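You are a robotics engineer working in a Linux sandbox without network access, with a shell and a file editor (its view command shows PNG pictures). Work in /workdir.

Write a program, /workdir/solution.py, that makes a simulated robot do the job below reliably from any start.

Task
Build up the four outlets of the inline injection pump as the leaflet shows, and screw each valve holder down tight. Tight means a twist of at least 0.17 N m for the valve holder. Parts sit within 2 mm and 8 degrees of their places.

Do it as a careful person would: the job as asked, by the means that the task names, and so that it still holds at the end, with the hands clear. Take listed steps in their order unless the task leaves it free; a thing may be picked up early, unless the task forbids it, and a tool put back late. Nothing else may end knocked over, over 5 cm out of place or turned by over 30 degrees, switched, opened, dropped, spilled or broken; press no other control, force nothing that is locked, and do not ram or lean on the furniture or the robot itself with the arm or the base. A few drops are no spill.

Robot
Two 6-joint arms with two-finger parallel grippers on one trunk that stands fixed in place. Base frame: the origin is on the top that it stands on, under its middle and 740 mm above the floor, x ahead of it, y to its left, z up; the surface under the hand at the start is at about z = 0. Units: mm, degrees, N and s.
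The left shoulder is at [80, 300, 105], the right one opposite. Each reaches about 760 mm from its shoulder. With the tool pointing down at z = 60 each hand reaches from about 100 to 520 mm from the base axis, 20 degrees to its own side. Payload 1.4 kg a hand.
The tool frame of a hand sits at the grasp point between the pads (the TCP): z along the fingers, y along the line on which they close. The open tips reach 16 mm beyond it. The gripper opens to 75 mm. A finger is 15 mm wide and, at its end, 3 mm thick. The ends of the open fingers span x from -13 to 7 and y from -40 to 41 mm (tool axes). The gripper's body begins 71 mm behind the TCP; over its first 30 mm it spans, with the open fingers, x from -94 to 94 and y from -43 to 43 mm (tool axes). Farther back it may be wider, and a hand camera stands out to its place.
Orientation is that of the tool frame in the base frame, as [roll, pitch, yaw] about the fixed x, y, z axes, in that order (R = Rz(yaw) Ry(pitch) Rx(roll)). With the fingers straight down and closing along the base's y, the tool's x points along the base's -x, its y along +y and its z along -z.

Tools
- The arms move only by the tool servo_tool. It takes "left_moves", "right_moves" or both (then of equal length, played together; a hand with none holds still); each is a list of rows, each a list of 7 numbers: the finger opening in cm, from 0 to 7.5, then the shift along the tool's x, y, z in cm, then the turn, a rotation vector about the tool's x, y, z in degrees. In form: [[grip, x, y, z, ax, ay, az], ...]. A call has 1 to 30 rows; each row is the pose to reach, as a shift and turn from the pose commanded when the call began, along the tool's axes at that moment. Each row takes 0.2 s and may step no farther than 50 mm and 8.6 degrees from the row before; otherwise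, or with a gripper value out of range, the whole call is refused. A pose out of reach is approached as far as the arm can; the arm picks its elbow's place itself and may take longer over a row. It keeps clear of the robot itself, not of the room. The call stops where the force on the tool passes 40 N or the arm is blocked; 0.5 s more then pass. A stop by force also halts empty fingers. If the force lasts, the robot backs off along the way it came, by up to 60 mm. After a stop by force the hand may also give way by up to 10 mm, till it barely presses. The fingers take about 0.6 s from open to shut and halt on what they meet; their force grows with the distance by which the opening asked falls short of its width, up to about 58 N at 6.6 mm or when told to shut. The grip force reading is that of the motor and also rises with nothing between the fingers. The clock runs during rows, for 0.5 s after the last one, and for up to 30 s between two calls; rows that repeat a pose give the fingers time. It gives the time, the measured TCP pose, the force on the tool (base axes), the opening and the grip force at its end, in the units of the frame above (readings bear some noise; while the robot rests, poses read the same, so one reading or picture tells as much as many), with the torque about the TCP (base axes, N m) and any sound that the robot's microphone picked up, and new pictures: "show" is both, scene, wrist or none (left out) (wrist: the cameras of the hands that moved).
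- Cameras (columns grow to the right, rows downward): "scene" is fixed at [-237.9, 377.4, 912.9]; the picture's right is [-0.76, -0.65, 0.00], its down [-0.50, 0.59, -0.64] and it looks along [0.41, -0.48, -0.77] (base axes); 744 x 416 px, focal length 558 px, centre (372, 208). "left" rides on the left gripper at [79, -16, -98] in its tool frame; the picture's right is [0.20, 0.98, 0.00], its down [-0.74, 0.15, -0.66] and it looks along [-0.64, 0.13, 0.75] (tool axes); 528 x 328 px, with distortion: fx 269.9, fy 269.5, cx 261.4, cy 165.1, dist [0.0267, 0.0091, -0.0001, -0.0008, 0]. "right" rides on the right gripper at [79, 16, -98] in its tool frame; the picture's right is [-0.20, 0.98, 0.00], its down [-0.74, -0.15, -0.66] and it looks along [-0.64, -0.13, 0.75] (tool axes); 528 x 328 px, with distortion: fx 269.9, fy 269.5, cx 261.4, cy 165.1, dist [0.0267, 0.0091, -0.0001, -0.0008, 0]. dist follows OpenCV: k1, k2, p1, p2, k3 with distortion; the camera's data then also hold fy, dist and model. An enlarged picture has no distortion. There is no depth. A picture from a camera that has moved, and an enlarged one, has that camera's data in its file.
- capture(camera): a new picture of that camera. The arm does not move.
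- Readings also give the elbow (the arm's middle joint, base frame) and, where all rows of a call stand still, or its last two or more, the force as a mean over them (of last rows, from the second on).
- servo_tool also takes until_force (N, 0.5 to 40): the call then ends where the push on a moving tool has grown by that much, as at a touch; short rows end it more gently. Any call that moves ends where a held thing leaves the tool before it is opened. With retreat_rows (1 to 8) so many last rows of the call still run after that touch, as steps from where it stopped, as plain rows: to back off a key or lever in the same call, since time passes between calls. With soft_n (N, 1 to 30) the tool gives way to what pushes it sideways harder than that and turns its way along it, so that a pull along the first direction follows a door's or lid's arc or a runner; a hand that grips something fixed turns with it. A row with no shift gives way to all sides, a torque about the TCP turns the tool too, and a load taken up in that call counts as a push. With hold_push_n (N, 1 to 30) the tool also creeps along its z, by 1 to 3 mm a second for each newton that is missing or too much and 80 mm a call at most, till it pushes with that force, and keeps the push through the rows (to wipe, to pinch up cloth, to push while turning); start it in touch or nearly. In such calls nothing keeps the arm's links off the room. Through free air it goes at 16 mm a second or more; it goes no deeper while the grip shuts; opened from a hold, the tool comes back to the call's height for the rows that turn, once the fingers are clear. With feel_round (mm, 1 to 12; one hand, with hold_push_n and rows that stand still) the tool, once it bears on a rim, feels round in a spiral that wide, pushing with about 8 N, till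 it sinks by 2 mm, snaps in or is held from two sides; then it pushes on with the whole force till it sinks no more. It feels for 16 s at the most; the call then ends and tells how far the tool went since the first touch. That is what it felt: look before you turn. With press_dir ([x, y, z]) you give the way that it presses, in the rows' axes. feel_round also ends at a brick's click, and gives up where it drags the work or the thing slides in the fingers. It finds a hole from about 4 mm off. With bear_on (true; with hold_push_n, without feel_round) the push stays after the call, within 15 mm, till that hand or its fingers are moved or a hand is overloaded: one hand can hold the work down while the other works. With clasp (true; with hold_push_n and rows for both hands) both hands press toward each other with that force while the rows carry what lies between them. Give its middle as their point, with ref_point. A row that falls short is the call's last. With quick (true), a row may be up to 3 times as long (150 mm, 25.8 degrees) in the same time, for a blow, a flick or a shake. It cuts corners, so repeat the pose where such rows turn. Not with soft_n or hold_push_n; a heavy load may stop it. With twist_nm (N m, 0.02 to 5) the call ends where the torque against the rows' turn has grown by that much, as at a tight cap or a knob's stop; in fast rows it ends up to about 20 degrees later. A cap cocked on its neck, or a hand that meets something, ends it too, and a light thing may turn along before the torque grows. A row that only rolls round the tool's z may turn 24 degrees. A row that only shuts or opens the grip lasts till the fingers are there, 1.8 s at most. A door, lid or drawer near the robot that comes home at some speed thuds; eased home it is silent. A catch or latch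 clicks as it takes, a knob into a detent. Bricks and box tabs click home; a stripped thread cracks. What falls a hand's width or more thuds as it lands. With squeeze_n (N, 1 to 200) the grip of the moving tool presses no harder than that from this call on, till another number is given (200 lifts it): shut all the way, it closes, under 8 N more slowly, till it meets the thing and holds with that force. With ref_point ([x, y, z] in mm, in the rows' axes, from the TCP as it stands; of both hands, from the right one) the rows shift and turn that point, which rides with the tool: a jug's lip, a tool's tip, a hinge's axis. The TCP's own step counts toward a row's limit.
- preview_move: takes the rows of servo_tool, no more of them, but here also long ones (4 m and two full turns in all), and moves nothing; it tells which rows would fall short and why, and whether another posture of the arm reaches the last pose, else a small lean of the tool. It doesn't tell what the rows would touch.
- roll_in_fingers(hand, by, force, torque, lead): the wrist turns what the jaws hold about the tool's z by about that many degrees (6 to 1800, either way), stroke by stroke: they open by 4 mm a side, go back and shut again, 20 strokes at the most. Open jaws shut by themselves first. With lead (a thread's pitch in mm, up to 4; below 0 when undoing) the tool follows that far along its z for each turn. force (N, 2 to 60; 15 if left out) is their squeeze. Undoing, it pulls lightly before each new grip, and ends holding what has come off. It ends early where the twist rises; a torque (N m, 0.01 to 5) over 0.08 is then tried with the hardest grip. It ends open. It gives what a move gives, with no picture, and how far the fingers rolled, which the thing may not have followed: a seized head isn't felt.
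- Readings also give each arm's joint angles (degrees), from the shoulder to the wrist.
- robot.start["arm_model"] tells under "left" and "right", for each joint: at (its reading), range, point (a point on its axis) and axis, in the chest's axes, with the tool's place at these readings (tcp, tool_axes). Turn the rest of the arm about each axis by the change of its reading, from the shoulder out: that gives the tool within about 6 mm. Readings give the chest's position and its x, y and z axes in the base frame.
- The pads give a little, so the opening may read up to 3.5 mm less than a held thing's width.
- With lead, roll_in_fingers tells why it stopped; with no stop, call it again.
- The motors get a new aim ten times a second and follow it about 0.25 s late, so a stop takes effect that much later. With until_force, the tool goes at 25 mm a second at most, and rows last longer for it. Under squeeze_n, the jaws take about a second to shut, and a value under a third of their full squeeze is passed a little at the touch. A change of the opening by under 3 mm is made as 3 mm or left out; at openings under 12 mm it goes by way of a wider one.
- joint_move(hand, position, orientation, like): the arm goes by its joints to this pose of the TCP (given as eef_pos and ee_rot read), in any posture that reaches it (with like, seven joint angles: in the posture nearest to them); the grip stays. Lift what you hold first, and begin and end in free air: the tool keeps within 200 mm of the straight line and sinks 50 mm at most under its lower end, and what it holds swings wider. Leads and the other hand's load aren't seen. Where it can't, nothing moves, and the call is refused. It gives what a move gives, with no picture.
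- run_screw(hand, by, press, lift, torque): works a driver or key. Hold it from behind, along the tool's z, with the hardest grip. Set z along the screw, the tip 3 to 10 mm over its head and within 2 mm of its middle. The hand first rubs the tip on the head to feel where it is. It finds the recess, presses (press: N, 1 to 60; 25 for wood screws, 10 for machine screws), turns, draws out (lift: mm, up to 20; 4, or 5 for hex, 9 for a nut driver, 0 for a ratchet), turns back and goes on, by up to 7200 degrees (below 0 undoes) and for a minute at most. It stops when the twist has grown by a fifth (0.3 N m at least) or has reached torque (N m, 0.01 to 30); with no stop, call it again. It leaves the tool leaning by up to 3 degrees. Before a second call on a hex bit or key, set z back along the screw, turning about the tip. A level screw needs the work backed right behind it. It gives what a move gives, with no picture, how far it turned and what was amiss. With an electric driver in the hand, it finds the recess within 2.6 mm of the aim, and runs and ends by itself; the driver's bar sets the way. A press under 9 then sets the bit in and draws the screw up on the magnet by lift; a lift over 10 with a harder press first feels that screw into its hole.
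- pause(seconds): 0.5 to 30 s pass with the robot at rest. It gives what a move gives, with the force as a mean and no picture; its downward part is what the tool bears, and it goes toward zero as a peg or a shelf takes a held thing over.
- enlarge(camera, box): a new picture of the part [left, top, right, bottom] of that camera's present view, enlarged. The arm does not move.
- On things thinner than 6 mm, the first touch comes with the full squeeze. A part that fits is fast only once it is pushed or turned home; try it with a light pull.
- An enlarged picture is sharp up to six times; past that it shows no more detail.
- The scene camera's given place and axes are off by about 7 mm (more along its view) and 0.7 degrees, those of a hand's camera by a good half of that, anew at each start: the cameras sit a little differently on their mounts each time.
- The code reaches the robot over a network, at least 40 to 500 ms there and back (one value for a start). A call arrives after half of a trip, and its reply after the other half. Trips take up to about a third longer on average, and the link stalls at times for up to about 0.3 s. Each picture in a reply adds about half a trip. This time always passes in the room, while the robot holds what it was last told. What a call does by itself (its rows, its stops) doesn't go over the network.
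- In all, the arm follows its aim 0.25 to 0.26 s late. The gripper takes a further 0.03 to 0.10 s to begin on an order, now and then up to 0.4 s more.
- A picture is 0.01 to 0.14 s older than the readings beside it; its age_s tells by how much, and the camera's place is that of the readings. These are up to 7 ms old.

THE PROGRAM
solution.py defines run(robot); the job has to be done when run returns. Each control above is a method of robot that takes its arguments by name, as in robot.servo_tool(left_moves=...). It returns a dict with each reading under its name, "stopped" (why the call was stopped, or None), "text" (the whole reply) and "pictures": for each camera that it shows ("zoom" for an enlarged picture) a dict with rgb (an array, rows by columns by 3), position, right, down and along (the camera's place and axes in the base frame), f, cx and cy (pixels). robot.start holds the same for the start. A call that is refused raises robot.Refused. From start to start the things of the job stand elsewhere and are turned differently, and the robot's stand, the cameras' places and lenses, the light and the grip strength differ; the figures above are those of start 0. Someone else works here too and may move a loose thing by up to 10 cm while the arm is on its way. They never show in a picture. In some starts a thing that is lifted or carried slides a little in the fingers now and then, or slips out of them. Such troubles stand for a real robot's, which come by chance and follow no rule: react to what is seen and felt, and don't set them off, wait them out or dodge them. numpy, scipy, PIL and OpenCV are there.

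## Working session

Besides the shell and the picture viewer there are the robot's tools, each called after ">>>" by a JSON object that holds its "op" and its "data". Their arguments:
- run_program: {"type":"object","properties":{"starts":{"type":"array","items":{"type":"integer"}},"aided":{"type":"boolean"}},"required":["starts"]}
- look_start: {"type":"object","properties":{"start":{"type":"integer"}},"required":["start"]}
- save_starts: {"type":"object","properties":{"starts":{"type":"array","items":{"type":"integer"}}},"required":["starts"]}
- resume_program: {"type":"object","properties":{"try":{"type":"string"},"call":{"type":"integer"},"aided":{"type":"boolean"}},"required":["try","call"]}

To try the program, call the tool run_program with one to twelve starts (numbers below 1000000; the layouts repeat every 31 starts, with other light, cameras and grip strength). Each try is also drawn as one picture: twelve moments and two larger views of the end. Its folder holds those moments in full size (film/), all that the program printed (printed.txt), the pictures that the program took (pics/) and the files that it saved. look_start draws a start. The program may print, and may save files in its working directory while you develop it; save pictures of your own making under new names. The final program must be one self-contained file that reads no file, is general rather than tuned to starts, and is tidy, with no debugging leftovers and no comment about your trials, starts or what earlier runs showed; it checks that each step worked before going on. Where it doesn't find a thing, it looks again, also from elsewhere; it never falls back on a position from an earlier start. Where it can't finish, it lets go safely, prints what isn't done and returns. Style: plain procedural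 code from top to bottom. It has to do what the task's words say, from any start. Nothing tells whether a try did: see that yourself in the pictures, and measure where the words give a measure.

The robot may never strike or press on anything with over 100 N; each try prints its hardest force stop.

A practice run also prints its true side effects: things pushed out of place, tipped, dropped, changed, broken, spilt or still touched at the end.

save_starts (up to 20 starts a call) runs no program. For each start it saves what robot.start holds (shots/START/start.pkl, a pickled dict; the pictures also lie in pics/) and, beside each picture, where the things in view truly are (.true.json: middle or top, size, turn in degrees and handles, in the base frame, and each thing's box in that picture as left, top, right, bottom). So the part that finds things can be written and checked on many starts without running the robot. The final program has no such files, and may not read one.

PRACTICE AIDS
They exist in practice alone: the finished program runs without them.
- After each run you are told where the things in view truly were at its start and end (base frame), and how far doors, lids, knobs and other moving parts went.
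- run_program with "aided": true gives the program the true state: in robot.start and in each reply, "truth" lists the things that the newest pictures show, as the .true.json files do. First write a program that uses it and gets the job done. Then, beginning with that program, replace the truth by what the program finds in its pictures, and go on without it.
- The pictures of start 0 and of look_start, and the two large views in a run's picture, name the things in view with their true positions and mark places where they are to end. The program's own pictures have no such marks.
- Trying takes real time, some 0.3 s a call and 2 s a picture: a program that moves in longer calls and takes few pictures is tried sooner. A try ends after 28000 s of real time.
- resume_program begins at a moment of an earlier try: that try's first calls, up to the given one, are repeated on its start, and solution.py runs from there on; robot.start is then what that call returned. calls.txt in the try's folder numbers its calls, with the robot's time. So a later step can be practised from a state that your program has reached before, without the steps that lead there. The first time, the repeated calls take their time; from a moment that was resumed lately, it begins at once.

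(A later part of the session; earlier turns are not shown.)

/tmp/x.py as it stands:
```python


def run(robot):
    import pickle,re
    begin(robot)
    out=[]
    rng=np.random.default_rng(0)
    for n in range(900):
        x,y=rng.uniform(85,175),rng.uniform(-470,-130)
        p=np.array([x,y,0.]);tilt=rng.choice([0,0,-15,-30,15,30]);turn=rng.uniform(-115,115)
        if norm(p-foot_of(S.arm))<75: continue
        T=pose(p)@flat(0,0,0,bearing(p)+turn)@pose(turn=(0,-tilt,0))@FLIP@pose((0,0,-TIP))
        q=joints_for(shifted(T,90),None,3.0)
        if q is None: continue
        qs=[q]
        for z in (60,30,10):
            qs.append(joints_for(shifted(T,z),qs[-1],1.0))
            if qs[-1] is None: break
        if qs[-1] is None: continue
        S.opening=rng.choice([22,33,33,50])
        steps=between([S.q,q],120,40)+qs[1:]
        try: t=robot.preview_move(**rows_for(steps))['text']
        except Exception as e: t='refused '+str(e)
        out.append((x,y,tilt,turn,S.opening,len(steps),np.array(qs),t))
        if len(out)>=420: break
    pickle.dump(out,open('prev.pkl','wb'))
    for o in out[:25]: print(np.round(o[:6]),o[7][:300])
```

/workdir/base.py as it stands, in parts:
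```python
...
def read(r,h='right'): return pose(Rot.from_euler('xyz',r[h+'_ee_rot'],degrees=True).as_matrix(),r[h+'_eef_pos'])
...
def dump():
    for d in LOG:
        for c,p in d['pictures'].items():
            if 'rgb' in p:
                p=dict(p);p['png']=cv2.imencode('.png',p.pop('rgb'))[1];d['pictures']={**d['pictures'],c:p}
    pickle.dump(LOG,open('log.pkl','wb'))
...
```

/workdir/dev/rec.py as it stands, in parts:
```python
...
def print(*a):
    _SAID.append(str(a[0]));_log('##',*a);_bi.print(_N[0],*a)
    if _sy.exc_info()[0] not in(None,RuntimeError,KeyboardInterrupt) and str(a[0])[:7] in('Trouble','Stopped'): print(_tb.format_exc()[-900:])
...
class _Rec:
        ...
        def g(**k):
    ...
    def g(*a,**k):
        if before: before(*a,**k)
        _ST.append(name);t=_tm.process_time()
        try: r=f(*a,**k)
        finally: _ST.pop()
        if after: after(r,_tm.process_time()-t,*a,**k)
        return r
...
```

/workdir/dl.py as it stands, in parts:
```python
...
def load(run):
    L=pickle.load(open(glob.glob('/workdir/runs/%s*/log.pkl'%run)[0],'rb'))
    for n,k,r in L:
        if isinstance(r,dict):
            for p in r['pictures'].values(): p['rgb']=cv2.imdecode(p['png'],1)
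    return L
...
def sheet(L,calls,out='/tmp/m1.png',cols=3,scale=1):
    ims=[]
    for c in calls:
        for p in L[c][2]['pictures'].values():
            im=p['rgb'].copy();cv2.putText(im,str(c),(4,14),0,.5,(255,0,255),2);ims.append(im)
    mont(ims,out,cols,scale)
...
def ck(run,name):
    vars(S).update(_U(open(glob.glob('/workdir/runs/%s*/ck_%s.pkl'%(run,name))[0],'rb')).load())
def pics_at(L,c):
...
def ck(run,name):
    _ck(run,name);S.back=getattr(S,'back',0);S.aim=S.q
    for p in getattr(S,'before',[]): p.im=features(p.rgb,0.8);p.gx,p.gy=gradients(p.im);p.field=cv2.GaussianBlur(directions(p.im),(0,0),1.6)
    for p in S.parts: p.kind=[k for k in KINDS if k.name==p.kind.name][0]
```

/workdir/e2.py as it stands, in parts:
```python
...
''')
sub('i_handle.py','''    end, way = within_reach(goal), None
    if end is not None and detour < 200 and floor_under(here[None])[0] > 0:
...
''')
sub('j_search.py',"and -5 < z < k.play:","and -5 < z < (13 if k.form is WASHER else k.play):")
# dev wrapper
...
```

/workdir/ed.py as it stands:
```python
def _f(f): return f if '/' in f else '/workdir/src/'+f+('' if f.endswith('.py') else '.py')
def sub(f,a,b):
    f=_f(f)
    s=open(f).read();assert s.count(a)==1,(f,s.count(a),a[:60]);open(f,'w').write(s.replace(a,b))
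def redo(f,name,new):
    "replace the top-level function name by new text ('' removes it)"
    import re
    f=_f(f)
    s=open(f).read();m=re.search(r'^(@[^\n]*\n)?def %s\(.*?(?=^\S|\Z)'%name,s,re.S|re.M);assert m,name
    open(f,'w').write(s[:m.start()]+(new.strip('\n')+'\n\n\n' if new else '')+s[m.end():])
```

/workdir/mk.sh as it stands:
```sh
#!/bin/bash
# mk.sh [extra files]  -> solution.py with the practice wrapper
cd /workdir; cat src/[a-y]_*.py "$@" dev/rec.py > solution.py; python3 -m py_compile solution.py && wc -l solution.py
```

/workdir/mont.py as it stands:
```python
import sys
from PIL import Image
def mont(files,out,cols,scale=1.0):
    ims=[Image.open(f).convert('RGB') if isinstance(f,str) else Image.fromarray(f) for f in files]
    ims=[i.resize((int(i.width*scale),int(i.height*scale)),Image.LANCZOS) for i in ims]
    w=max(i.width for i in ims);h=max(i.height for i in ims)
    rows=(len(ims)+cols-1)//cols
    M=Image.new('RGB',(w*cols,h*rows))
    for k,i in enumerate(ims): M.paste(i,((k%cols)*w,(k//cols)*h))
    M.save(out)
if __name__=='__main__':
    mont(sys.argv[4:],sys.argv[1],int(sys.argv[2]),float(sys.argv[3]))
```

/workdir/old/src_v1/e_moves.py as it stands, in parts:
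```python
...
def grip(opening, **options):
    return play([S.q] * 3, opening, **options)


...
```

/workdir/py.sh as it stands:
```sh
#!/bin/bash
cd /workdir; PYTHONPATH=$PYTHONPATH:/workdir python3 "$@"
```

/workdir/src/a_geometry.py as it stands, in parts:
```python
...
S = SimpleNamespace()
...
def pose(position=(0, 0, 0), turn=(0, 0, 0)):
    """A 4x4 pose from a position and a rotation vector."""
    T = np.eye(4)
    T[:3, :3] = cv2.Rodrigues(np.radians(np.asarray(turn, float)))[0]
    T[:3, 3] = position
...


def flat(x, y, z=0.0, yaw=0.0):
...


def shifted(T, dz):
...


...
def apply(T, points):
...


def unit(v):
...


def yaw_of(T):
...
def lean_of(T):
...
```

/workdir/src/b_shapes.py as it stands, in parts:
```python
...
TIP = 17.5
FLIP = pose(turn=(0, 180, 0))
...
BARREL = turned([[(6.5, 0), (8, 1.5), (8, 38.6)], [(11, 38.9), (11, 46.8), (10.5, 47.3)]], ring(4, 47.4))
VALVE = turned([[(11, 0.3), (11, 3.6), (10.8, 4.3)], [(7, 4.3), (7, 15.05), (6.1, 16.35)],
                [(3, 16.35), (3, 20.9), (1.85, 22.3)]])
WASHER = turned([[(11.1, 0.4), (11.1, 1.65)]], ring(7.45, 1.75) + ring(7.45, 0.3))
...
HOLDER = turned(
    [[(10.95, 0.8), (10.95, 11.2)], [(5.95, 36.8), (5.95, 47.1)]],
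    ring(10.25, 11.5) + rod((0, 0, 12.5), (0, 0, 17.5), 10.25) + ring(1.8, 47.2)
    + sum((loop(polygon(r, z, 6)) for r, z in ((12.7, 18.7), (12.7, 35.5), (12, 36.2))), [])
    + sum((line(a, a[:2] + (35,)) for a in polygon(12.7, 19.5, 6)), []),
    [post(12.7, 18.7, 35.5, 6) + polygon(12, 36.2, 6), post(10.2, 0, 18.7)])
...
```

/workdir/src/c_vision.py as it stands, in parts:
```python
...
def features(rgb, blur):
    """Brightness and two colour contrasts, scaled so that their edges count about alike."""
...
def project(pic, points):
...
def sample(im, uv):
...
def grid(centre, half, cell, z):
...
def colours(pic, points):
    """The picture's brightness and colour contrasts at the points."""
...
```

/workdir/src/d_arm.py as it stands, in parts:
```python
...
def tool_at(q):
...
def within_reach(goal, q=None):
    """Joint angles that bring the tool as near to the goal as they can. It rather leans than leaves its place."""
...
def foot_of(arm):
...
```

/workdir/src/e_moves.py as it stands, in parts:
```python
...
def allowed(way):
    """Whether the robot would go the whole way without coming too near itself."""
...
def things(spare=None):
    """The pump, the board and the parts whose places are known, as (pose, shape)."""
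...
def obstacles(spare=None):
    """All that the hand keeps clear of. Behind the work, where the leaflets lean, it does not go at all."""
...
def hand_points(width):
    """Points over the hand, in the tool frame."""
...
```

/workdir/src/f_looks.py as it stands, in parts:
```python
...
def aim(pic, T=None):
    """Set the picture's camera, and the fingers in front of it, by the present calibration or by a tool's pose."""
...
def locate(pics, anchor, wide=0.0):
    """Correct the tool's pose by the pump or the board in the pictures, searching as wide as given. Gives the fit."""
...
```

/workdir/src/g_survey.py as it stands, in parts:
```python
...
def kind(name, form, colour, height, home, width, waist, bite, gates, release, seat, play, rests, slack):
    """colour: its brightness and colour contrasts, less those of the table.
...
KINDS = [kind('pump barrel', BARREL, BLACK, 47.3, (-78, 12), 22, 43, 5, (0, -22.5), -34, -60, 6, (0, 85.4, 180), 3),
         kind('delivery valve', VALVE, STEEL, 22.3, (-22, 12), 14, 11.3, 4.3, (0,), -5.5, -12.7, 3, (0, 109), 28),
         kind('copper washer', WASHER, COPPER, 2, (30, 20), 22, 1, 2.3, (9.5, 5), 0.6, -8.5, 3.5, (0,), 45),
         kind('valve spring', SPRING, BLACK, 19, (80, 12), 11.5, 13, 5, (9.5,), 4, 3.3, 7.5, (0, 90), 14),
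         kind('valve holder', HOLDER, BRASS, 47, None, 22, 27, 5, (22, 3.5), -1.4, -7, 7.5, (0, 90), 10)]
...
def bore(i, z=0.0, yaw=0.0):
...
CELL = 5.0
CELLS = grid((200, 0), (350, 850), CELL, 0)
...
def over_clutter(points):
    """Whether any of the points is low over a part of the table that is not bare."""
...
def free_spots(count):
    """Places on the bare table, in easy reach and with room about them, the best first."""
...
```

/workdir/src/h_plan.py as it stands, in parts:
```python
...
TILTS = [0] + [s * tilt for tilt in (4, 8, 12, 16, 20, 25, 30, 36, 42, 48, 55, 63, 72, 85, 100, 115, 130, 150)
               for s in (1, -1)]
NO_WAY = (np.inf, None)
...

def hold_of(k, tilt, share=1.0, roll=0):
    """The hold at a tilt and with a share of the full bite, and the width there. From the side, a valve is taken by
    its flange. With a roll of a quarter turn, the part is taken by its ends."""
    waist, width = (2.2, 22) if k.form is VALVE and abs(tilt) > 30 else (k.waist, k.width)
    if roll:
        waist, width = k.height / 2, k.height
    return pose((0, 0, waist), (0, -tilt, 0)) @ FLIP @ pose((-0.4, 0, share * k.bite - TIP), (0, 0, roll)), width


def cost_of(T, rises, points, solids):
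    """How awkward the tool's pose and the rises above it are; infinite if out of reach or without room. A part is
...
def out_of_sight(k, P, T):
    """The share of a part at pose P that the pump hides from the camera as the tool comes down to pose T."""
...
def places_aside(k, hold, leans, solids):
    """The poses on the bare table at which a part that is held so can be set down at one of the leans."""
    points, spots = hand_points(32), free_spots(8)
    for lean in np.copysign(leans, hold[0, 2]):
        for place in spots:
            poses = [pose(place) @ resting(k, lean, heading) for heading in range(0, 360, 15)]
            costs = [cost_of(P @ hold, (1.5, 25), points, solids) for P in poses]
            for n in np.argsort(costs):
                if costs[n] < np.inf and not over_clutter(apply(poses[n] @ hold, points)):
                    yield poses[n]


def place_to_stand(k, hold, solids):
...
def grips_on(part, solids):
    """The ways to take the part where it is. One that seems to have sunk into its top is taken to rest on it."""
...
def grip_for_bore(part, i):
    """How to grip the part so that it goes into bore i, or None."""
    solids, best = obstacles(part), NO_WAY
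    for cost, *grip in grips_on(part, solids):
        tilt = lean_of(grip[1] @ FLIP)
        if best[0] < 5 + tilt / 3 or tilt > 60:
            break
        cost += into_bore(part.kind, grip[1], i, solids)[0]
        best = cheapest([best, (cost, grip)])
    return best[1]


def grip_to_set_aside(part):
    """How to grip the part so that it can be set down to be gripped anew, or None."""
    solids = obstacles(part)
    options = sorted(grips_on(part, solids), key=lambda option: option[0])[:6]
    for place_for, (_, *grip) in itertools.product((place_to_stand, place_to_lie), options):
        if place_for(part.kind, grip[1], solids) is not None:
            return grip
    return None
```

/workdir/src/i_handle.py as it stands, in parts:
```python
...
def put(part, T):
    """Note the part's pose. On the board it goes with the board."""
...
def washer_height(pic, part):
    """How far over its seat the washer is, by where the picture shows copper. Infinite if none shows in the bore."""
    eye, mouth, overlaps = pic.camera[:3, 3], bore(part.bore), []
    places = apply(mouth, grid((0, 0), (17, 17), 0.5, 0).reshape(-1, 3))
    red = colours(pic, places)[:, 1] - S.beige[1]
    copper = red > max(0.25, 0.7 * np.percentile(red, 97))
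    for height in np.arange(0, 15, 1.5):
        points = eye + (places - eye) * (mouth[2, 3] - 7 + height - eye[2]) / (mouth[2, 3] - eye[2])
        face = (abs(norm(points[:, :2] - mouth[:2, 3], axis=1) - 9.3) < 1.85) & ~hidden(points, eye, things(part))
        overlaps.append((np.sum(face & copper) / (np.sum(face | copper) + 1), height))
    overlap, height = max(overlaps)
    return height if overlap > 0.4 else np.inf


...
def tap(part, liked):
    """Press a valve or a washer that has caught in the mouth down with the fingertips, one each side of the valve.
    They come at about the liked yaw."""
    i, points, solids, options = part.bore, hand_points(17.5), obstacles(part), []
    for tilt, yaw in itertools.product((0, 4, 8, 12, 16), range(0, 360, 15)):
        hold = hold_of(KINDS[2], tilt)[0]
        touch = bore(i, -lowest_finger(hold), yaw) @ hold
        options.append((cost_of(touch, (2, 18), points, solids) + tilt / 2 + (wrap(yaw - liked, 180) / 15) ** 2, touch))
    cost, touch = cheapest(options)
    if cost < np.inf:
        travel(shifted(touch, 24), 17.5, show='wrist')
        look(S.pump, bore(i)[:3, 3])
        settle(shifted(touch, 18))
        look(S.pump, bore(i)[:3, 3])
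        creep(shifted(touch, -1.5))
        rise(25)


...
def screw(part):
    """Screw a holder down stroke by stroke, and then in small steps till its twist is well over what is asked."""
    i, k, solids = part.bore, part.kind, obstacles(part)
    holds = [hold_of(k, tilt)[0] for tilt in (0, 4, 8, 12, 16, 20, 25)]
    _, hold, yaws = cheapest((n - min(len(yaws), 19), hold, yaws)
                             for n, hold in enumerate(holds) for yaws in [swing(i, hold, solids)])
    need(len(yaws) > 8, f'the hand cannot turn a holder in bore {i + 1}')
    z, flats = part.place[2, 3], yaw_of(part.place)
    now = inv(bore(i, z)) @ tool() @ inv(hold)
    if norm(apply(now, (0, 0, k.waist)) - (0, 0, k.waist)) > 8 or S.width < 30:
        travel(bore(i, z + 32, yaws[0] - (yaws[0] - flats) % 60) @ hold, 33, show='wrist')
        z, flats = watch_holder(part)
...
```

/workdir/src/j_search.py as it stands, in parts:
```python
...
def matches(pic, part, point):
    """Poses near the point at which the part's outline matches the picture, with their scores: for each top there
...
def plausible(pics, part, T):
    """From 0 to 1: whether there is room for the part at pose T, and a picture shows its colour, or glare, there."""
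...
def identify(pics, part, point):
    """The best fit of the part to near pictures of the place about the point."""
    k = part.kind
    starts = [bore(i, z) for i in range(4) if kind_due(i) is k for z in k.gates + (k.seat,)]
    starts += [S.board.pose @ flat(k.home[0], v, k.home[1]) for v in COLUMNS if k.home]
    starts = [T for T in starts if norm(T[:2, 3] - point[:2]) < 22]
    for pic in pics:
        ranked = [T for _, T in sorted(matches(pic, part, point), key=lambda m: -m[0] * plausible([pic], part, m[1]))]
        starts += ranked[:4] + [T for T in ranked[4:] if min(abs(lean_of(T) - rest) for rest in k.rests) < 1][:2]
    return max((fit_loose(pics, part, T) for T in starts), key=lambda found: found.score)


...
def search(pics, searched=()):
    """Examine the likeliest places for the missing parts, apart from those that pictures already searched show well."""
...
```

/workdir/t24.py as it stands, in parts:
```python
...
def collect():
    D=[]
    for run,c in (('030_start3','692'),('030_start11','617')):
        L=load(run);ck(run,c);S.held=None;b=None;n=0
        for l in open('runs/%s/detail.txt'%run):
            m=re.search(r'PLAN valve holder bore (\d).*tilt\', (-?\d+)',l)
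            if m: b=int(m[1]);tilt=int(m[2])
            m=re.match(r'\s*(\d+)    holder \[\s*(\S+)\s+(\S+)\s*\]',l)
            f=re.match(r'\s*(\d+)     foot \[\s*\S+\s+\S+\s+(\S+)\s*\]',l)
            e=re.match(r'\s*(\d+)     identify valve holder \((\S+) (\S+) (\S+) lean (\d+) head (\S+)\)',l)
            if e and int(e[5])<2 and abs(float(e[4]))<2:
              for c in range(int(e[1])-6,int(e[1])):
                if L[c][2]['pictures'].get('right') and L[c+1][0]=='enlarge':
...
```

```bash
cd /workdir && cp -r src old/src_034 && cat > /tmp/e.py <<'EOF'
from ed import *
redo('h_plan','hold_of','''
def hold_of(k, tilt, share=1.0, roll=0, waist=None):
    """The hold at a tilt, with a share of the full bite, at the part's waist or at another height."""
    return pose((0, 0, waist or k.waist), (0, -tilt, 0)) @ FLIP @ pose((-0.4, 0, share * k.bite - TIP), (0, 0, roll))


def styles(k):
    """The ways to lay the fingers on a kind of part, the plainest first: tilt, roll, and the height and width there.

    From the side, a valve is taken by its flange. Any part can be taken by its ends, and a holder by its neck.
    """
    by_side = [(tilt, 0, *((2.2, 22) if k.form is VALVE and abs(tilt) > 30 else (k.waist, k.width))) for tilt in TILTS]
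    by_ends = [(90, roll, k.height / 2, k.height) for roll in (90, -90)]
    return by_side + by_ends + [(tilt, 0, 43.5, 12) for tilt in TILTS[:21] if k.form is HOLDER]
''')
redo('h_plan','grips','''
def permitted(T):
    """Whether the robot lets the tool come down to pose T and a little beyond, if that folds the arm tightly."""
    q = within_reach(pose(3 * unit(foot_of(S.arm) - T[:3, 3]) - (0, 0, 3)) @ T)
    return q[2] < 125 or allowed([S.q, within_reach(shifted(T, 130)), q])


def grips(k, P, solids, most_tilt=180):
    """The ways to take a part at pose P, the straightest first: cost, turn of the part's frame, hold and width."""
    lean = lean_of(P)
    turns = [flat(0, 0, 0, yaw + np.degrees(np.arctan2(P[2, 1], P[2, 0])) * (lean >= 30)) for yaw in range(0, 360, 10)]
    if k.reversible and lean > 60:
        turns += [pose((0, 0, k.height)) @ FLIP @ turn for turn in turns]
    turns = [turn for turn in turns if abs((P @ turn)[2, 1]) < 0.55]
    for tilt, roll, waist, width in styles(k):
        by_flats = k.form is HOLDER and lean < 30 and width == k.width
        points = np.vstack([hand_points(width + (11 if k.form is HOLDER else 8)), hand_points(width - 2)[:48]])
        for share in (1.0, 0.6, 0.25) if abs(tilt) <= most_tilt else ():
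            hold = hold_of(k, tilt, share, roll, waist)
            options = ranked((cost_of(P @ turn @ hold, (1, 15, 36)[:2 + (k.form is BARREL)], points, solids)
                              + 30 * (P @ turn)[2, 1] ** 2 + 20 * out_of_sight(k, P, P @ turn @ hold), turn)
                             for turn in turns[::6 if by_flats else 1])
            cost, turn = next((option for option in options[:6] if permitted(P @ option[1] @ hold)), NO_WAY)
            if cost < np.inf:
                yield cost + (abs(tilt) + abs(roll)) / 3 + 8 * (1 - share), turn, hold, width
                break
''')
sub('h_plan','''def hold_of(k, tilt, share''','''def ranked(options):
    return sorted((option for option in options if option[0] < np.inf), key=lambda option: option[0])


def hold_of(k, tilt, share''')
sub('h_plan',"if best[0] < 5 + tilt / 3 or tilt > 60:","if best[0] < 5 + tilt / 3 or tilt > 60 or grip[2] < part.kind.width:")
sub('h_plan',"options = sorted(grips_on(part, solids), key=lambda option: option[0])[:6]","options = ranked(grips_on(part, solids))[:6]")
sub('h_plan','''            costs = [cost_of(P @ hold, (1.5, 25), points, solids) for P in poses]
            for n in np.argsort(costs):
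                if costs[n] < np.inf and not over_clutter(apply(poses[n] @ hold, points)):
                    yield poses[n]
''','''            for _, P in ranked((cost_of(P @ hold, (1.5, 25), points, solids), P) for P in poses):
                if not over_clutter(apply(P @ hold, points)) and permitted(P @ hold):
                    yield P
''')
sub('i_handle',"hold = hold_of(KINDS[2], tilt)[0]","hold = hold_of(KINDS[2], tilt)")
sub('i_handle',"holds = [hold_of(k, tilt)[0] for","holds = [hold_of(k, tilt) for")
sub('j_search','''        ranked = [T for _, T in sorted(matches(pic, part, point), key=lambda m: -m[0] * plausible([pic], part, m[1]))]
        starts += ranked[:4] + [T for T in ranked[4:] if min(abs(lean_of(T) - rest) for rest in k.rests) < 1][:2]''',
'''        poses = [T for _, T in ranked((-score * plausible([pic], part, T), T) for score, T in matches(pic, part, point))]
        starts += poses[:4] + [T for T in poses[4:] if min(abs(lean_of(T) - rest) for rest in k.rests) < 1][:2]''')
EOF
./py.sh /tmp/e.py && grep -n "hold_of" src/*.py && cat > /tmp/a.py <<'EOF'
from dl import *
L=load('033_start7')
for l in open('runs/033_start7/detail.txt'):
    if 440<=int(l[:4])<=505: print(l.rstrip()[:200])
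sheet(L,[c for c in range(462,500) if 'zoom' in L[c][2]['pictures']],cols=3)
EOF
./py.sh /tmp/a.py
```

```text
src/h_plan.py:18:def hold_of(k, tilt, share=1.0, roll=0, waist=None):
src/h_plan.py:74:            hold = hold_of(k, tilt, share, roll, waist)
src/i_handle.py:167:        hold = hold_of(KINDS[2], tilt)
src/i_handle.py:257:    holds = [hold_of(k, tilt) for tilt in (0, 4, 8, 12, 16, 20, 25)]
 441     watch [-0.  -0.1  0.  -0.   0.  -0. ] 0.89 152 err [ 0.2  0.4 -0.2 -0.  -0.   0.2]
 442   taken [ 0.2 -0.1 -0.2 -0.1 -0.   0.1] 20.9
 449     foot [-0.1  0.6 11.9] held [-0.  -0.  -0.4  0.3  0.3 -0. ] 0.9 [-0.1, -0.6, 0.2] 20.9
 451     foot [-0.8 -0.1  5.4] held [ 0.  -0.  -0.6  0.1 -0.1 -0. ] 0.92 [0.4, -1.1, 0.9] 20.9
 454     foot [-0.1 -0.2  7.6] held [ 0.1 -0.  -0.6  0.1  0.3 -0. ] 0.91 [-0.6, -0.1, 0.0] 20.9
 456     foot [-0.  -0.   3.6] held [ 0.2 -0.1 -0.7  0.  -0.3  0. ] 0.91 [-0.1, 0.0, 0.3] 20.9
 462     foot [-0.2 -0.5  6.9] held [ 0.  -0.  -0.6  0.1  0.  -0. ] 0.92 [-0.4, 0.4, -0.3] 20.9
 464     foot [-0.6 -0.6  2.2] held [ 0.2 -0.1 -0.7  0.3 -1.1 -0. ] 0.91 [1.3, -1.6, 1.5] 20.9
 466 ck
 470     washer height 6.0
 470   NOT SITTING copper washer 1 clock 838.1
 470 ## tap
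 481     washer height 6.0
 481   NOT SITTING copper washer 1 clock 860.5
 481 ## tap
 492     washer height 6.0
 492   NOT SITTING copper washer 1 clock 875.8
 492 ck
 492   examine [ 281. -516.  126.]
 499     identify copper washer (280.5 -515.8 125.9 lean 0 head -0) 0.8 cpu 0.9
 499 ## examined [ 281. -516.  126.] ('copper washer', '(280.7 -515.5 117.2 lean 0 head -0)', 1)
 499 ck
 499 PLAN copper washer bore 0 (425.7 -314.7 20.0 lean 0 head -99) ('tilt', 0, 'yaw', 160, 22) cpu 0.5
 502     watch [ 0.1  0.1 -0.  -0.   0.1 -0. ] 0.89 218 err [  0.    0.7 -50.8   0.2   0.2  -0.2]
```

View /tmp/m1.png

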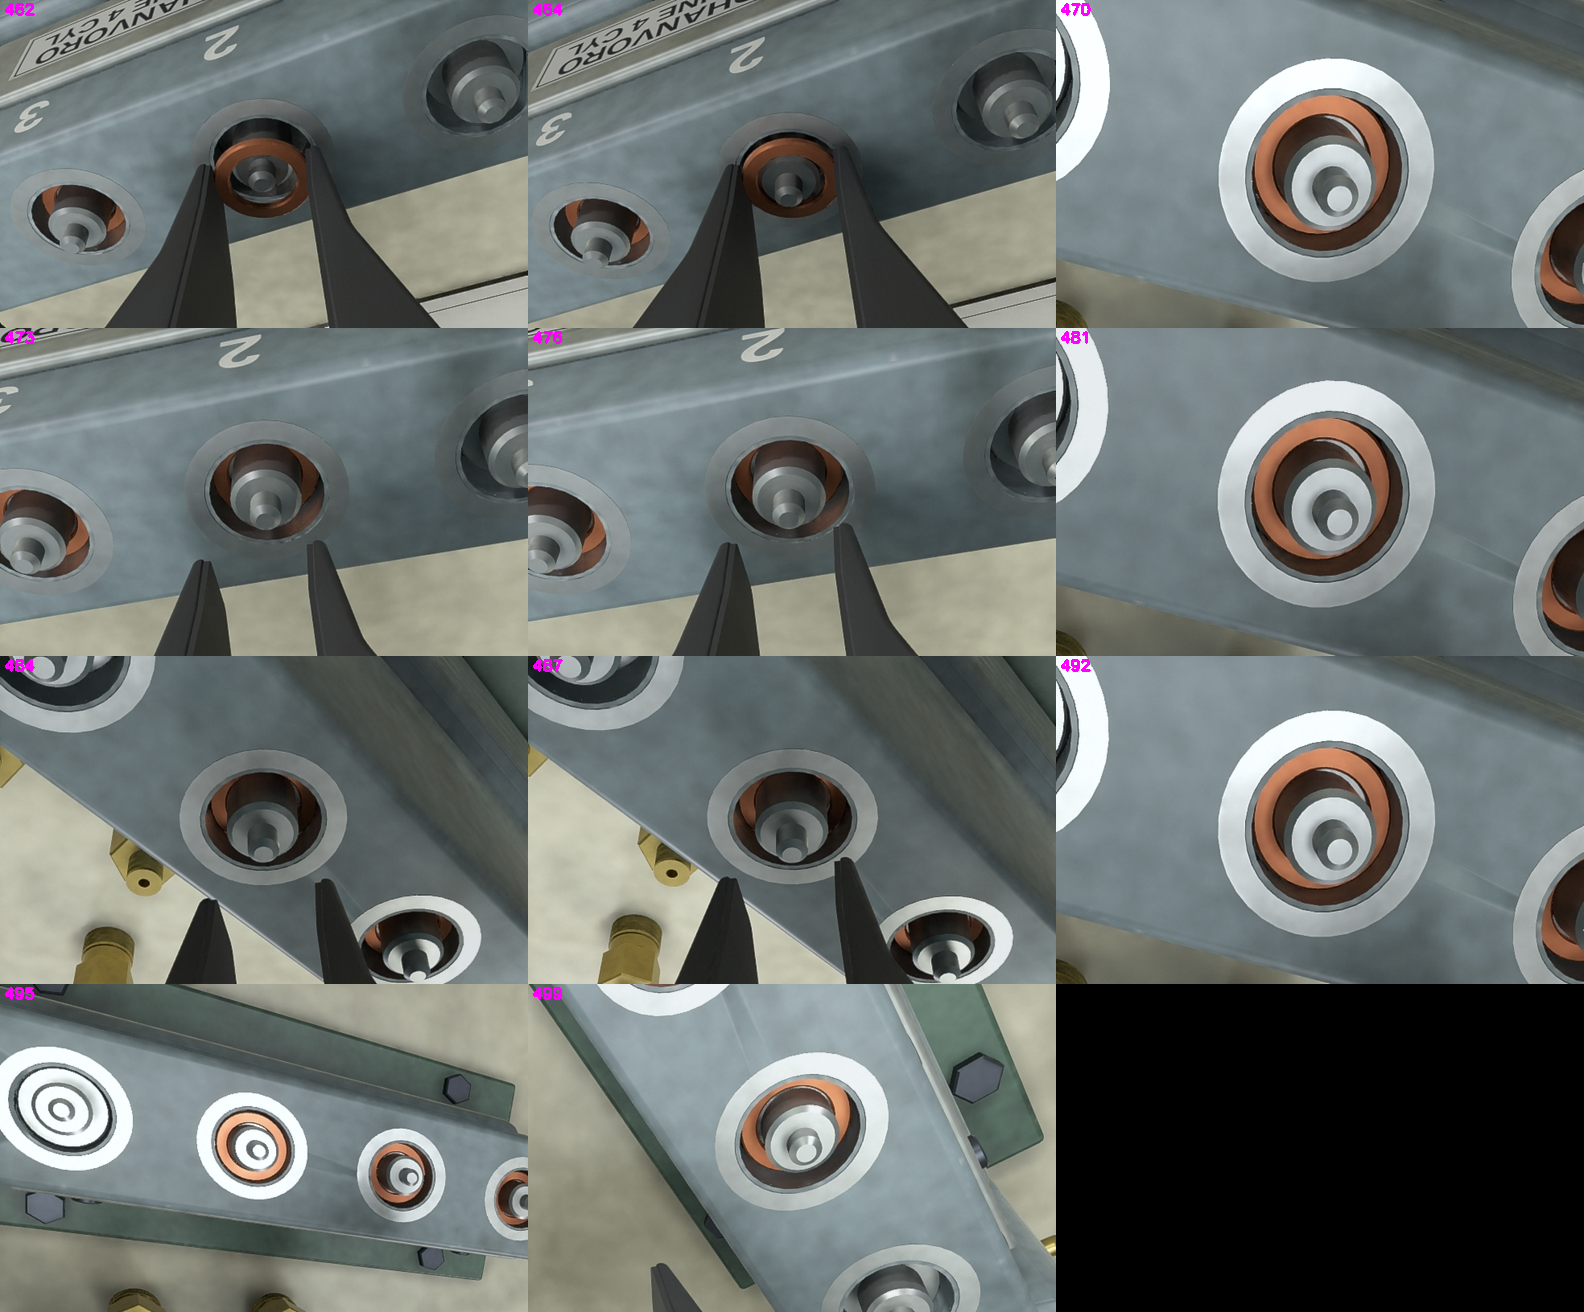

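```bash
cd /workdir && grep -H "washer height" runs/*/detail.txt | awk '{print $1,$2,$5}' | sed 's/runs\///; s/\/detail.txt://' | tr '\n' ';'; ls runs/*/log.pkl | tr '\n' ' '; ls keep; grep -l washer_height *.py dev/*.py
```

```text
030_start11 388 0.0;030_start11 417 0.0;030_start11 466 1.5;030_start11 500 0.0;030_start3 413 7.5;030_start3 424 1.5;030_start3 470 0.0;030_start3 504 0.0;030_start3 544 0.0;033_start0 351 1.5;033_start0 381 0.0;033_start0 414 7.5;033_start0 425 1.5;033_start0 461 0.0;033_start1 435 0.0;033_start1 472 1.5;033_start1 502 0.0;033_start1 533 0.0;033_start5 370 1.5;033_start5 400 1.5;033_start5 431 0.0;033_start5 470 0.0;033_start7 402 1.5;033_start7 432 0.0;033_start7 470 6.0;033_start7 481 6.0;033_start7 492 6.0;033_start7 532 0.0;runs/003_start1/log.pkl runs/004_start1/log.pkl runs/005_start1/log.pkl runs/006_start1/log.pkl runs/007_start1/log.pkl runs/008_start1/log.pkl runs/009_start1/log.pkl runs/012_start2/log.pkl runs/013_start2/log.pkl runs/014_start2/log.pkl runs/015_start2/log.pkl runs/016_start2/log.pkl runs/017_start2/log.pkl runs/018_start4/log.pkl runs/020_start6/log.pkl runs/021_start0/log.pkl runs/022_start0/log.pkl runs/025_start0/log.pkl runs/027_start11/log.pkl runs/027_start3/log.pkl runs/028_start11/log.pkl runs/029_start11/log.pkl runs/030_start11/log.pkl runs/030_start3/log.pkl runs/031_start3/log.pkl runs/032_start3/log.pkl runs/033_start0/log.pkl runs/033_start1/log.pkl runs/033_start5/log.pkl runs/033_start7/log.pkl track11.pkl
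track3.pkl
w_0_0.pkl
w_0_1.pkl
w_0_2.pkl
w_0tapped_0.pkl
w_0tapped_1.pkl
w_0tapped_2.pkl
w_1_0.pkl
w_1_1.pkl
w_1_2.pkl
w_1tapped_0.pkl
w_1tapped_1.pkl
w_1tapped_2.pkl
w_2_0.pkl
w_2_1.pkl
w_2_2.pkl
w_3_0.pkl
w_3_1.pkl
w_3_2.pkl
e2.py
solution.py
dev/rec.py
```

```bash
cd /workdir && cat > /tmp/a.py <<'EOF'
from dl import *
import re,os
out=[]
for run in ('030_start11','030_start3','033_start0','033_start1','033_start5','033_start7'):
    L=load(run);txt=open('runs/%s/detail.txt'%run).read()
    cks=sorted(int(os.path.basename(f)[3:-4]) for f in glob.glob('runs/%s/ck_[0-9]*.pkl'%run))
    for m in re.finditer(r' *(\d+) +washer height (\S+)\n *\d+ +(?:NOT SITTING|SITS) copper washer (\d)',txt):
        c,h,i=int(m.group(1)),float(m.group(2)),int(m.group(3))
        ck(run,max(k for k in cks if k<c));S.robot=SimpleNamespace(start=L[0][2])
        pics=pics_at(L,c-1);S.fix=np.eye(4);f=locate([aim(p) for p in pics],S.pump)
        part=[p for p in S.parts if p.bore==i and p.kind.form is WASHER][0]
        print(run,c,h,washer_height(pics[1],part),f.good)
        p=pics[1]
        out.append((run,c,h,dict(rgb=p.rgb,f=p.f,centre=p.centre,camera=p.camera),bore(i),S.beige,[(T,[n for n in('PUMP','BOARD','BARREL','VALVE','WASHER','SPRING','HOLDER') if globals()[n] is fo][0]) for T,fo in things(part)]))
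pickle.dump(out,open('keep/washers.pkl','wb'))
ims=[]
for run,c,h,p,B,be,th in out:
    p=SimpleNamespace(**p);im=sample(p.rgb,project(p,apply(B,grid((0,0),(15,15),.15,0))));cv2.putText(im,'%s %d %.1f'%(run[-2:],c,h),(2,14),0,.5,(255,0,255),2);ims.append(im)
mont(ims,'/tmp/m1.png',7,1)
EOF
./py.sh /tmp/a.py; python3 -c "
import pickle;d=pickle.load(open('keep/w_0_0.pkl','rb'));print(type(d),[type(x) for x in d] if not isinstance(d,dict) else d.keys())"
```

```text
030_start11 388 0.0 0.0 True
030_start11 417 0.0 0.0 True
030_start11 466 1.5 1.5 True
030_start11 500 0.0 0.0 True
030_start3 413 7.5 7.5 True
030_start3 424 1.5 1.5 True
030_start3 470 0.0 0.0 True
030_start3 504 0.0 0.0 True
030_start3 544 0.0 0.0 True
033_start0 351 1.5 1.5 True
033_start0 381 0.0 0.0 True
033_start0 414 7.5 7.5 True
033_start0 425 1.5 1.5 True
033_start0 461 0.0 0.0 True
033_start1 435 0.0 0.0 True
033_start1 472 1.5 1.5 True
033_start1 502 0.0 0.0 True
033_start1 533 0.0 0.0 True
033_start5 370 1.5 1.5 True
033_start5 400 1.5 1.5 True
033_start5 431 0.0 0.0 True
033_start5 470 0.0 0.0 True
033_start7 402 1.5 1.5 True
033_start7 432 0.0 0.0 True
033_start7 470 6.0 6.0 True
033_start7 481 6.0 6.0 True
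033_start7 492 6.0 6.0 True
033_start7 532 0.0 0.0 True
<class 'dict'> dict_keys(['pic', 'pump', 'i', 'beige', 'score'])
```

View /tmp/m1.png

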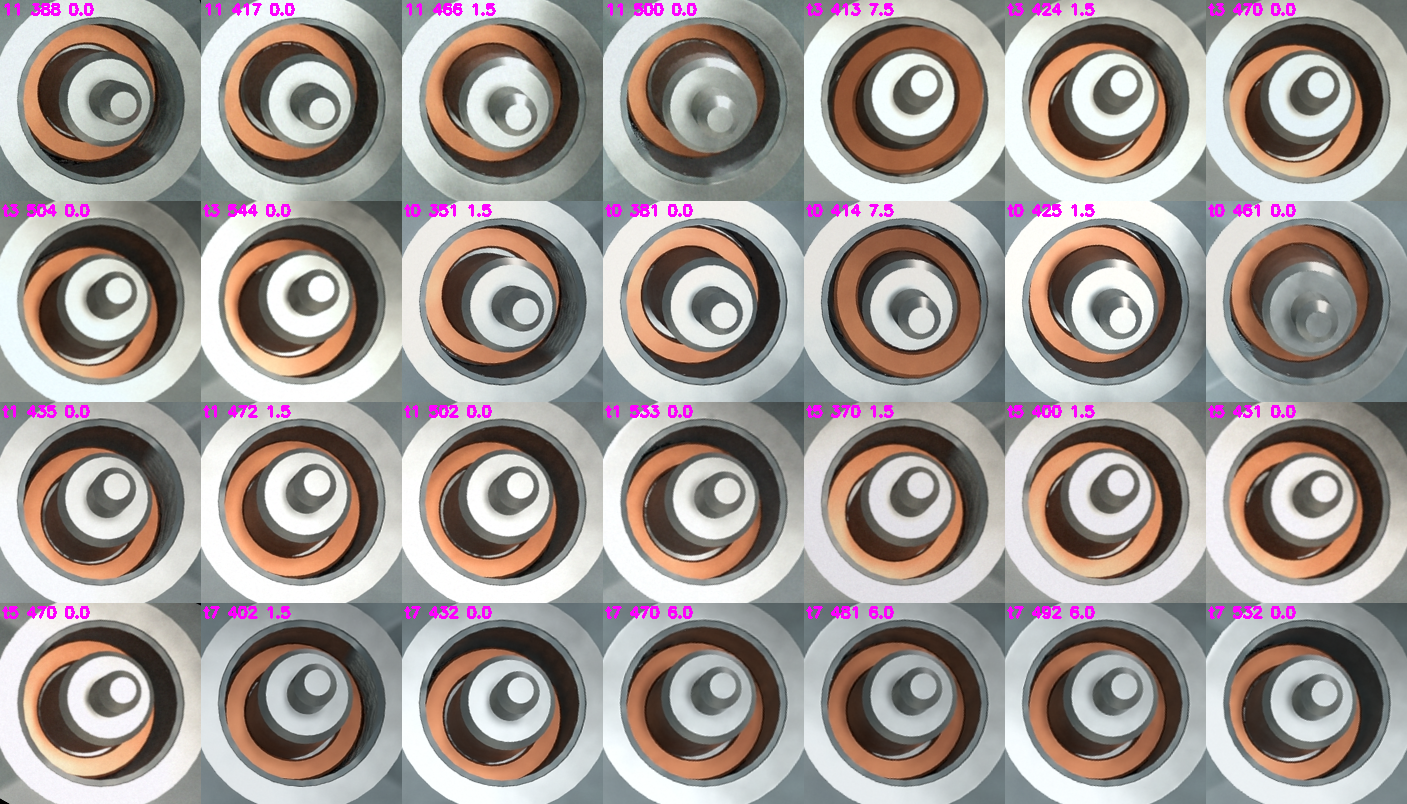

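```bash
cd /workdir && cat > /tmp/e.py <<'EOF'
from ed import *
sub('i_handle','''    red = colours(pic, places)[:, 1] - S.beige[1]
    copper = red > max(0.25, 0.7 * np.percentile(red, 97))
''','''    red = sample(pic.rgb, project(pic, places)[None])[0] @ (1, 0, -1) * (colours(pic, places)[:, 1] > S.beige[1] + 0.25)
    copper = red > 0.55 * np.percentile(red, 97)
''')
EOF
./py.sh /tmp/e.py; cat > /tmp/a.py <<'EOF'
from dl import *
src=open('src/i_handle.py').read()
import re
f=re.search(r'def washer_height.*?\n\n\n',src,re.S).group(0).replace('return height if overlap > 0.4 else np.inf','return height,round(overlap,2)')
exec(f)
for run,c,h,p,B,be,th in pickle.load(open('keep/washers.pkl','rb')):
    pic=SimpleNamespace(**p);pic.im=features(pic.rgb,.8);S.beige=be
    things=lambda part:[(T,globals()[n]) for T,n in th];bore=lambda i:B
    print(run,c,h,washer_height(pic,SimpleNamespace(bore=0)))
EOF
./py.sh /tmp/a.py
```

```text
030_start11 388 0.0 (np.float64(0.0), np.float64(0.61))
030_start11 417 0.0 (np.float64(0.0), np.float64(0.64))
030_start11 466 1.5 (np.float64(0.0), np.float64(0.63))
030_start11 500 0.0 (np.float64(0.0), np.float64(0.61))
030_start3 413 7.5 (np.float64(7.5), np.float64(0.81))
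030_start3 424 1.5 (np.float64(0.0), np.float64(0.8))
030_start3 470 0.0 (np.float64(0.0), np.float64(0.66))
030_start3 504 0.0 (np.float64(0.0), np.float64(0.56))
030_start3 544 0.0 (np.float64(0.0), np.float64(0.68))
033_start0 351 1.5 (np.float64(0.0), np.float64(0.73))
033_start0 381 0.0 (np.float64(0.0), np.float64(0.7))
033_start0 414 7.5 (np.float64(7.5), np.float64(0.79))
033_start0 425 1.5 (np.float64(0.0), np.float64(0.7))
033_start0 461 0.0 (np.float64(0.0), np.float64(0.71))
033_start1 435 0.0 (np.float64(0.0), np.float64(0.66))
033_start1 472 1.5 (np.float64(0.0), np.float64(0.7))
033_start1 502 0.0 (np.float64(0.0), np.float64(0.64))
033_start1 533 0.0 (np.float64(0.0), np.float64(0.64))
033_start5 370 1.5 (np.float64(0.0), np.float64(0.82))
033_start5 400 1.5 (np.float64(0.0), np.float64(0.72))
033_start5 431 0.0 (np.float64(0.0), np.float64(0.74))
033_start5 470 0.0 (np.float64(0.0), np.float64(0.63))
033_start7 402 1.5 (np.float64(0.0), np.float64(0.72))
033_start7 432 0.0 (np.float64(0.0), np.float64(0.63))
033_start7 470 6.0 (np.float64(0.0), np.float64(0.72))
033_start7 481 6.0 (np.float64(0.0), np.float64(0.72))
033_start7 492 6.0 (np.float64(0.0), np.float64(0.72))
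033_start7 532 0.0 (np.float64(0.0), np.float64(0.62))
```

```bash
cd /workdir && cat > /tmp/a.py <<'EOF'
from dl import *
L=load('033_start0');ck('033_start0',835)
n=[0]
def allowed(way):
    n[0]+=1;return apply(tool_at(way[-1]),(0,0,TIP))[2]>30
part=[p for p in S.parts if p.kind.form is HOLDER and p.bore is None][0]
S.fix=np.eye(4)
t=time.time();print(grip_for_bore(part,0),n,time.time()-t)
for c,turn,hold,w in grips_on(part,obstacles(part)): print(round(c,1),round(yaw_of(turn)),round(np.degrees(np.arctan2(hold[0,2],-hold[2,2]))),apply(hold,(0,0,TIP)).round(1),w)
t=time.time();g=grip_to_set_aside(part);print(g,n,time.time()-t)
print(place_to_stand(part.kind,g[1],obstacles(part)))
EOF
./py.sh /tmp/a.py; printf "\n\n_LIMIT=5000\n_TROUBLES=8\n" > /tmp/x.py; ./mk.sh /tmp/x.py
```

```text
2131 solution.py
Traceback (most recent call last):
  File "/tmp/a.py", line 8, in <module>
    t=time.time();print(grip_for_bore(part,0),n,time.time()-t)
                        ~~~~~~~~~~~~~^^^^^^^^
  File "<string>", line 1379, in grip_for_bore
  File "<string>", line 1305, in grips
  File "<string>", line 1305, in <genexpr>
  File "<string>", line 1287, in permitted
  File "<string>", line 664, in allowed
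AttributeError: 'NoneType' object has no attribute 'preview_move'
```

```bash
cd /workdir && sed -i 's/^part=\[p/import dl;dl.allowed=allowed\npart=[p/' /tmp/a.py && ./py.sh /tmp/a.py
```

```text
None [19] 3.1916933059692383
31.7 110 0 [ 0.4  0.  40.5] 12
19.3 110 -4 [ 0.1  0.  38.5] 12
17.1 110 -8 [-0.3  0.  38.5] 12
18.1 120 -12 [-0.6  0.  38.5] 12
15.5 120 -16 [-1.   0.  38.6] 12
16.6 120 -20 [-1.3  0.  38.7] 12
18.2 130 -25 [-1.8  0.  38.8] 12
19.4 130 -30 [-2.2  0.  39. ] 12
23.5 140 -36 [-2.6  0.  39.2] 12
27.6 100 -42 [-3.   0.  39.5] 12
29.0 100 -48 [-3.4  0.  39.9] 12
[array([[-0.5      , -0.8660254,  0.       ,  0.       ],
       [ 0.8660254, -0.5      ,  0.       ,  0.       ],
       [ 0.       ,  0.       ,  1.       ,  0.       ],
       [ 0.       ,  0.       ,  0.       ,  1.       ]]), array([[-0.9612617 ,  0.        , -0.27563736,  3.82997163],
       [ 0.        ,  1.        ,  0.        ,  0.        ],
       [ 0.27563736,  0.        , -0.9612617 , 55.40551626],
       [ 0.        ,  0.        ,  0.        ,  1.        ]]), 12] [77] 9.753404140472412
[[  -0.96592583   -0.25881905    0.            5.        ]
 [   0.25881905   -0.96592583    0.         -110.        ]
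 [   0.            0.            1.            0.        ]
 [   0.            0.            0.            1.        ]]
```

```bash
cd /workdir && cat > /tmp/a.py <<'EOF'
from dl import *
import dl
dl.allowed=lambda way:apply(tool_at(way[-1]),(0,0,TIP))[2]>30 or norm(tool_at(way[-1])[:2,3]-foot_of(S.arm)[:2])>140
for run,c in (('033_start0',835),('030_start11',None)):
    L=load(run)
    ck(run,c or sorted(int(f.split('_')[-1][:-4]) for f in glob.glob('runs/%s/ck_[0-9]*.pkl'%run))[-3])
    S.fix=np.eye(4);S.held=None;S.barred=[]
    k=KINDS[4];spots=free_spots(8);print(np.array(spots))
    part=[p for p in S.parts if p.kind.form is HOLDER][-1];part.bore=None
    for s in spots[:5]:
        res=[]
        for yaw in (0,20,40):
            put(part,flat(s[0],s[1],0,yaw));g=grip_for_bore(part,0);res.append(g and round(np.degrees(np.arctan2(g[1][0,2],-g[1][2,2]))))
        print(s,res)
    im=np.dstack([S.bare*255,S.bare*255,(S.taken&~S.bare)*255]).astype('u1');im=cv2.resize(im,None,fx=3,fy=3,interpolation=0)
    for n,s in enumerate(spots): cv2.putText(im,str(n),tuple(((s[:2]-CELLS[0,0,:2])/CELL*3).astype(int)),0,.5,(255,0,255),2)
    cv2.imwrite('/tmp/%s.png'%run,im[200:750])
cv2.imwrite('/tmp/m1.png',np.hstack([cv2.imread('/tmp/033_start0.png'),cv2.imread('/tmp/030_start11.png')]))
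EOF
./py.sh /tmp/a.py
```

```text
[[   5. -110.    0.]
 [  50.  -85.    0.]
 [ -40.  -85.    0.]
 [  35. -145.    0.]
 [ 120.  -80.    0.]
 [ -15. -155.    0.]
 [-100. -360.    0.]
 [ 115. -145.    0.]]
[   5. -110.    0.] [8, 8, 8]
[ 50. -85.   0.] [8, 8, 8]
[-40. -85.   0.] [25, 8, 8]
[  35. -145.    0.] [8, 8, 8]
[120. -80.   0.] [8, 30, 12]
[[ 105.  -25.    0.]
 [  65. -135.    0.]
 [ 330. -215.    0.]
 [ 110.   20.    0.]
 [ 335. -285.    0.]
 [  60.  -75.    0.]
 [ 330. -155.    0.]
 [  20. -145.    0.]]
[105. -25.   0.] [12, 12, 12]
[  65. -135.    0.] [12, 12, 12]
[ 330. -215.    0.] [12, 12, 12]
[110.  20.   0.] [12, 12, 12]
[ 335. -285.    0.] [12, 12, 12]
```

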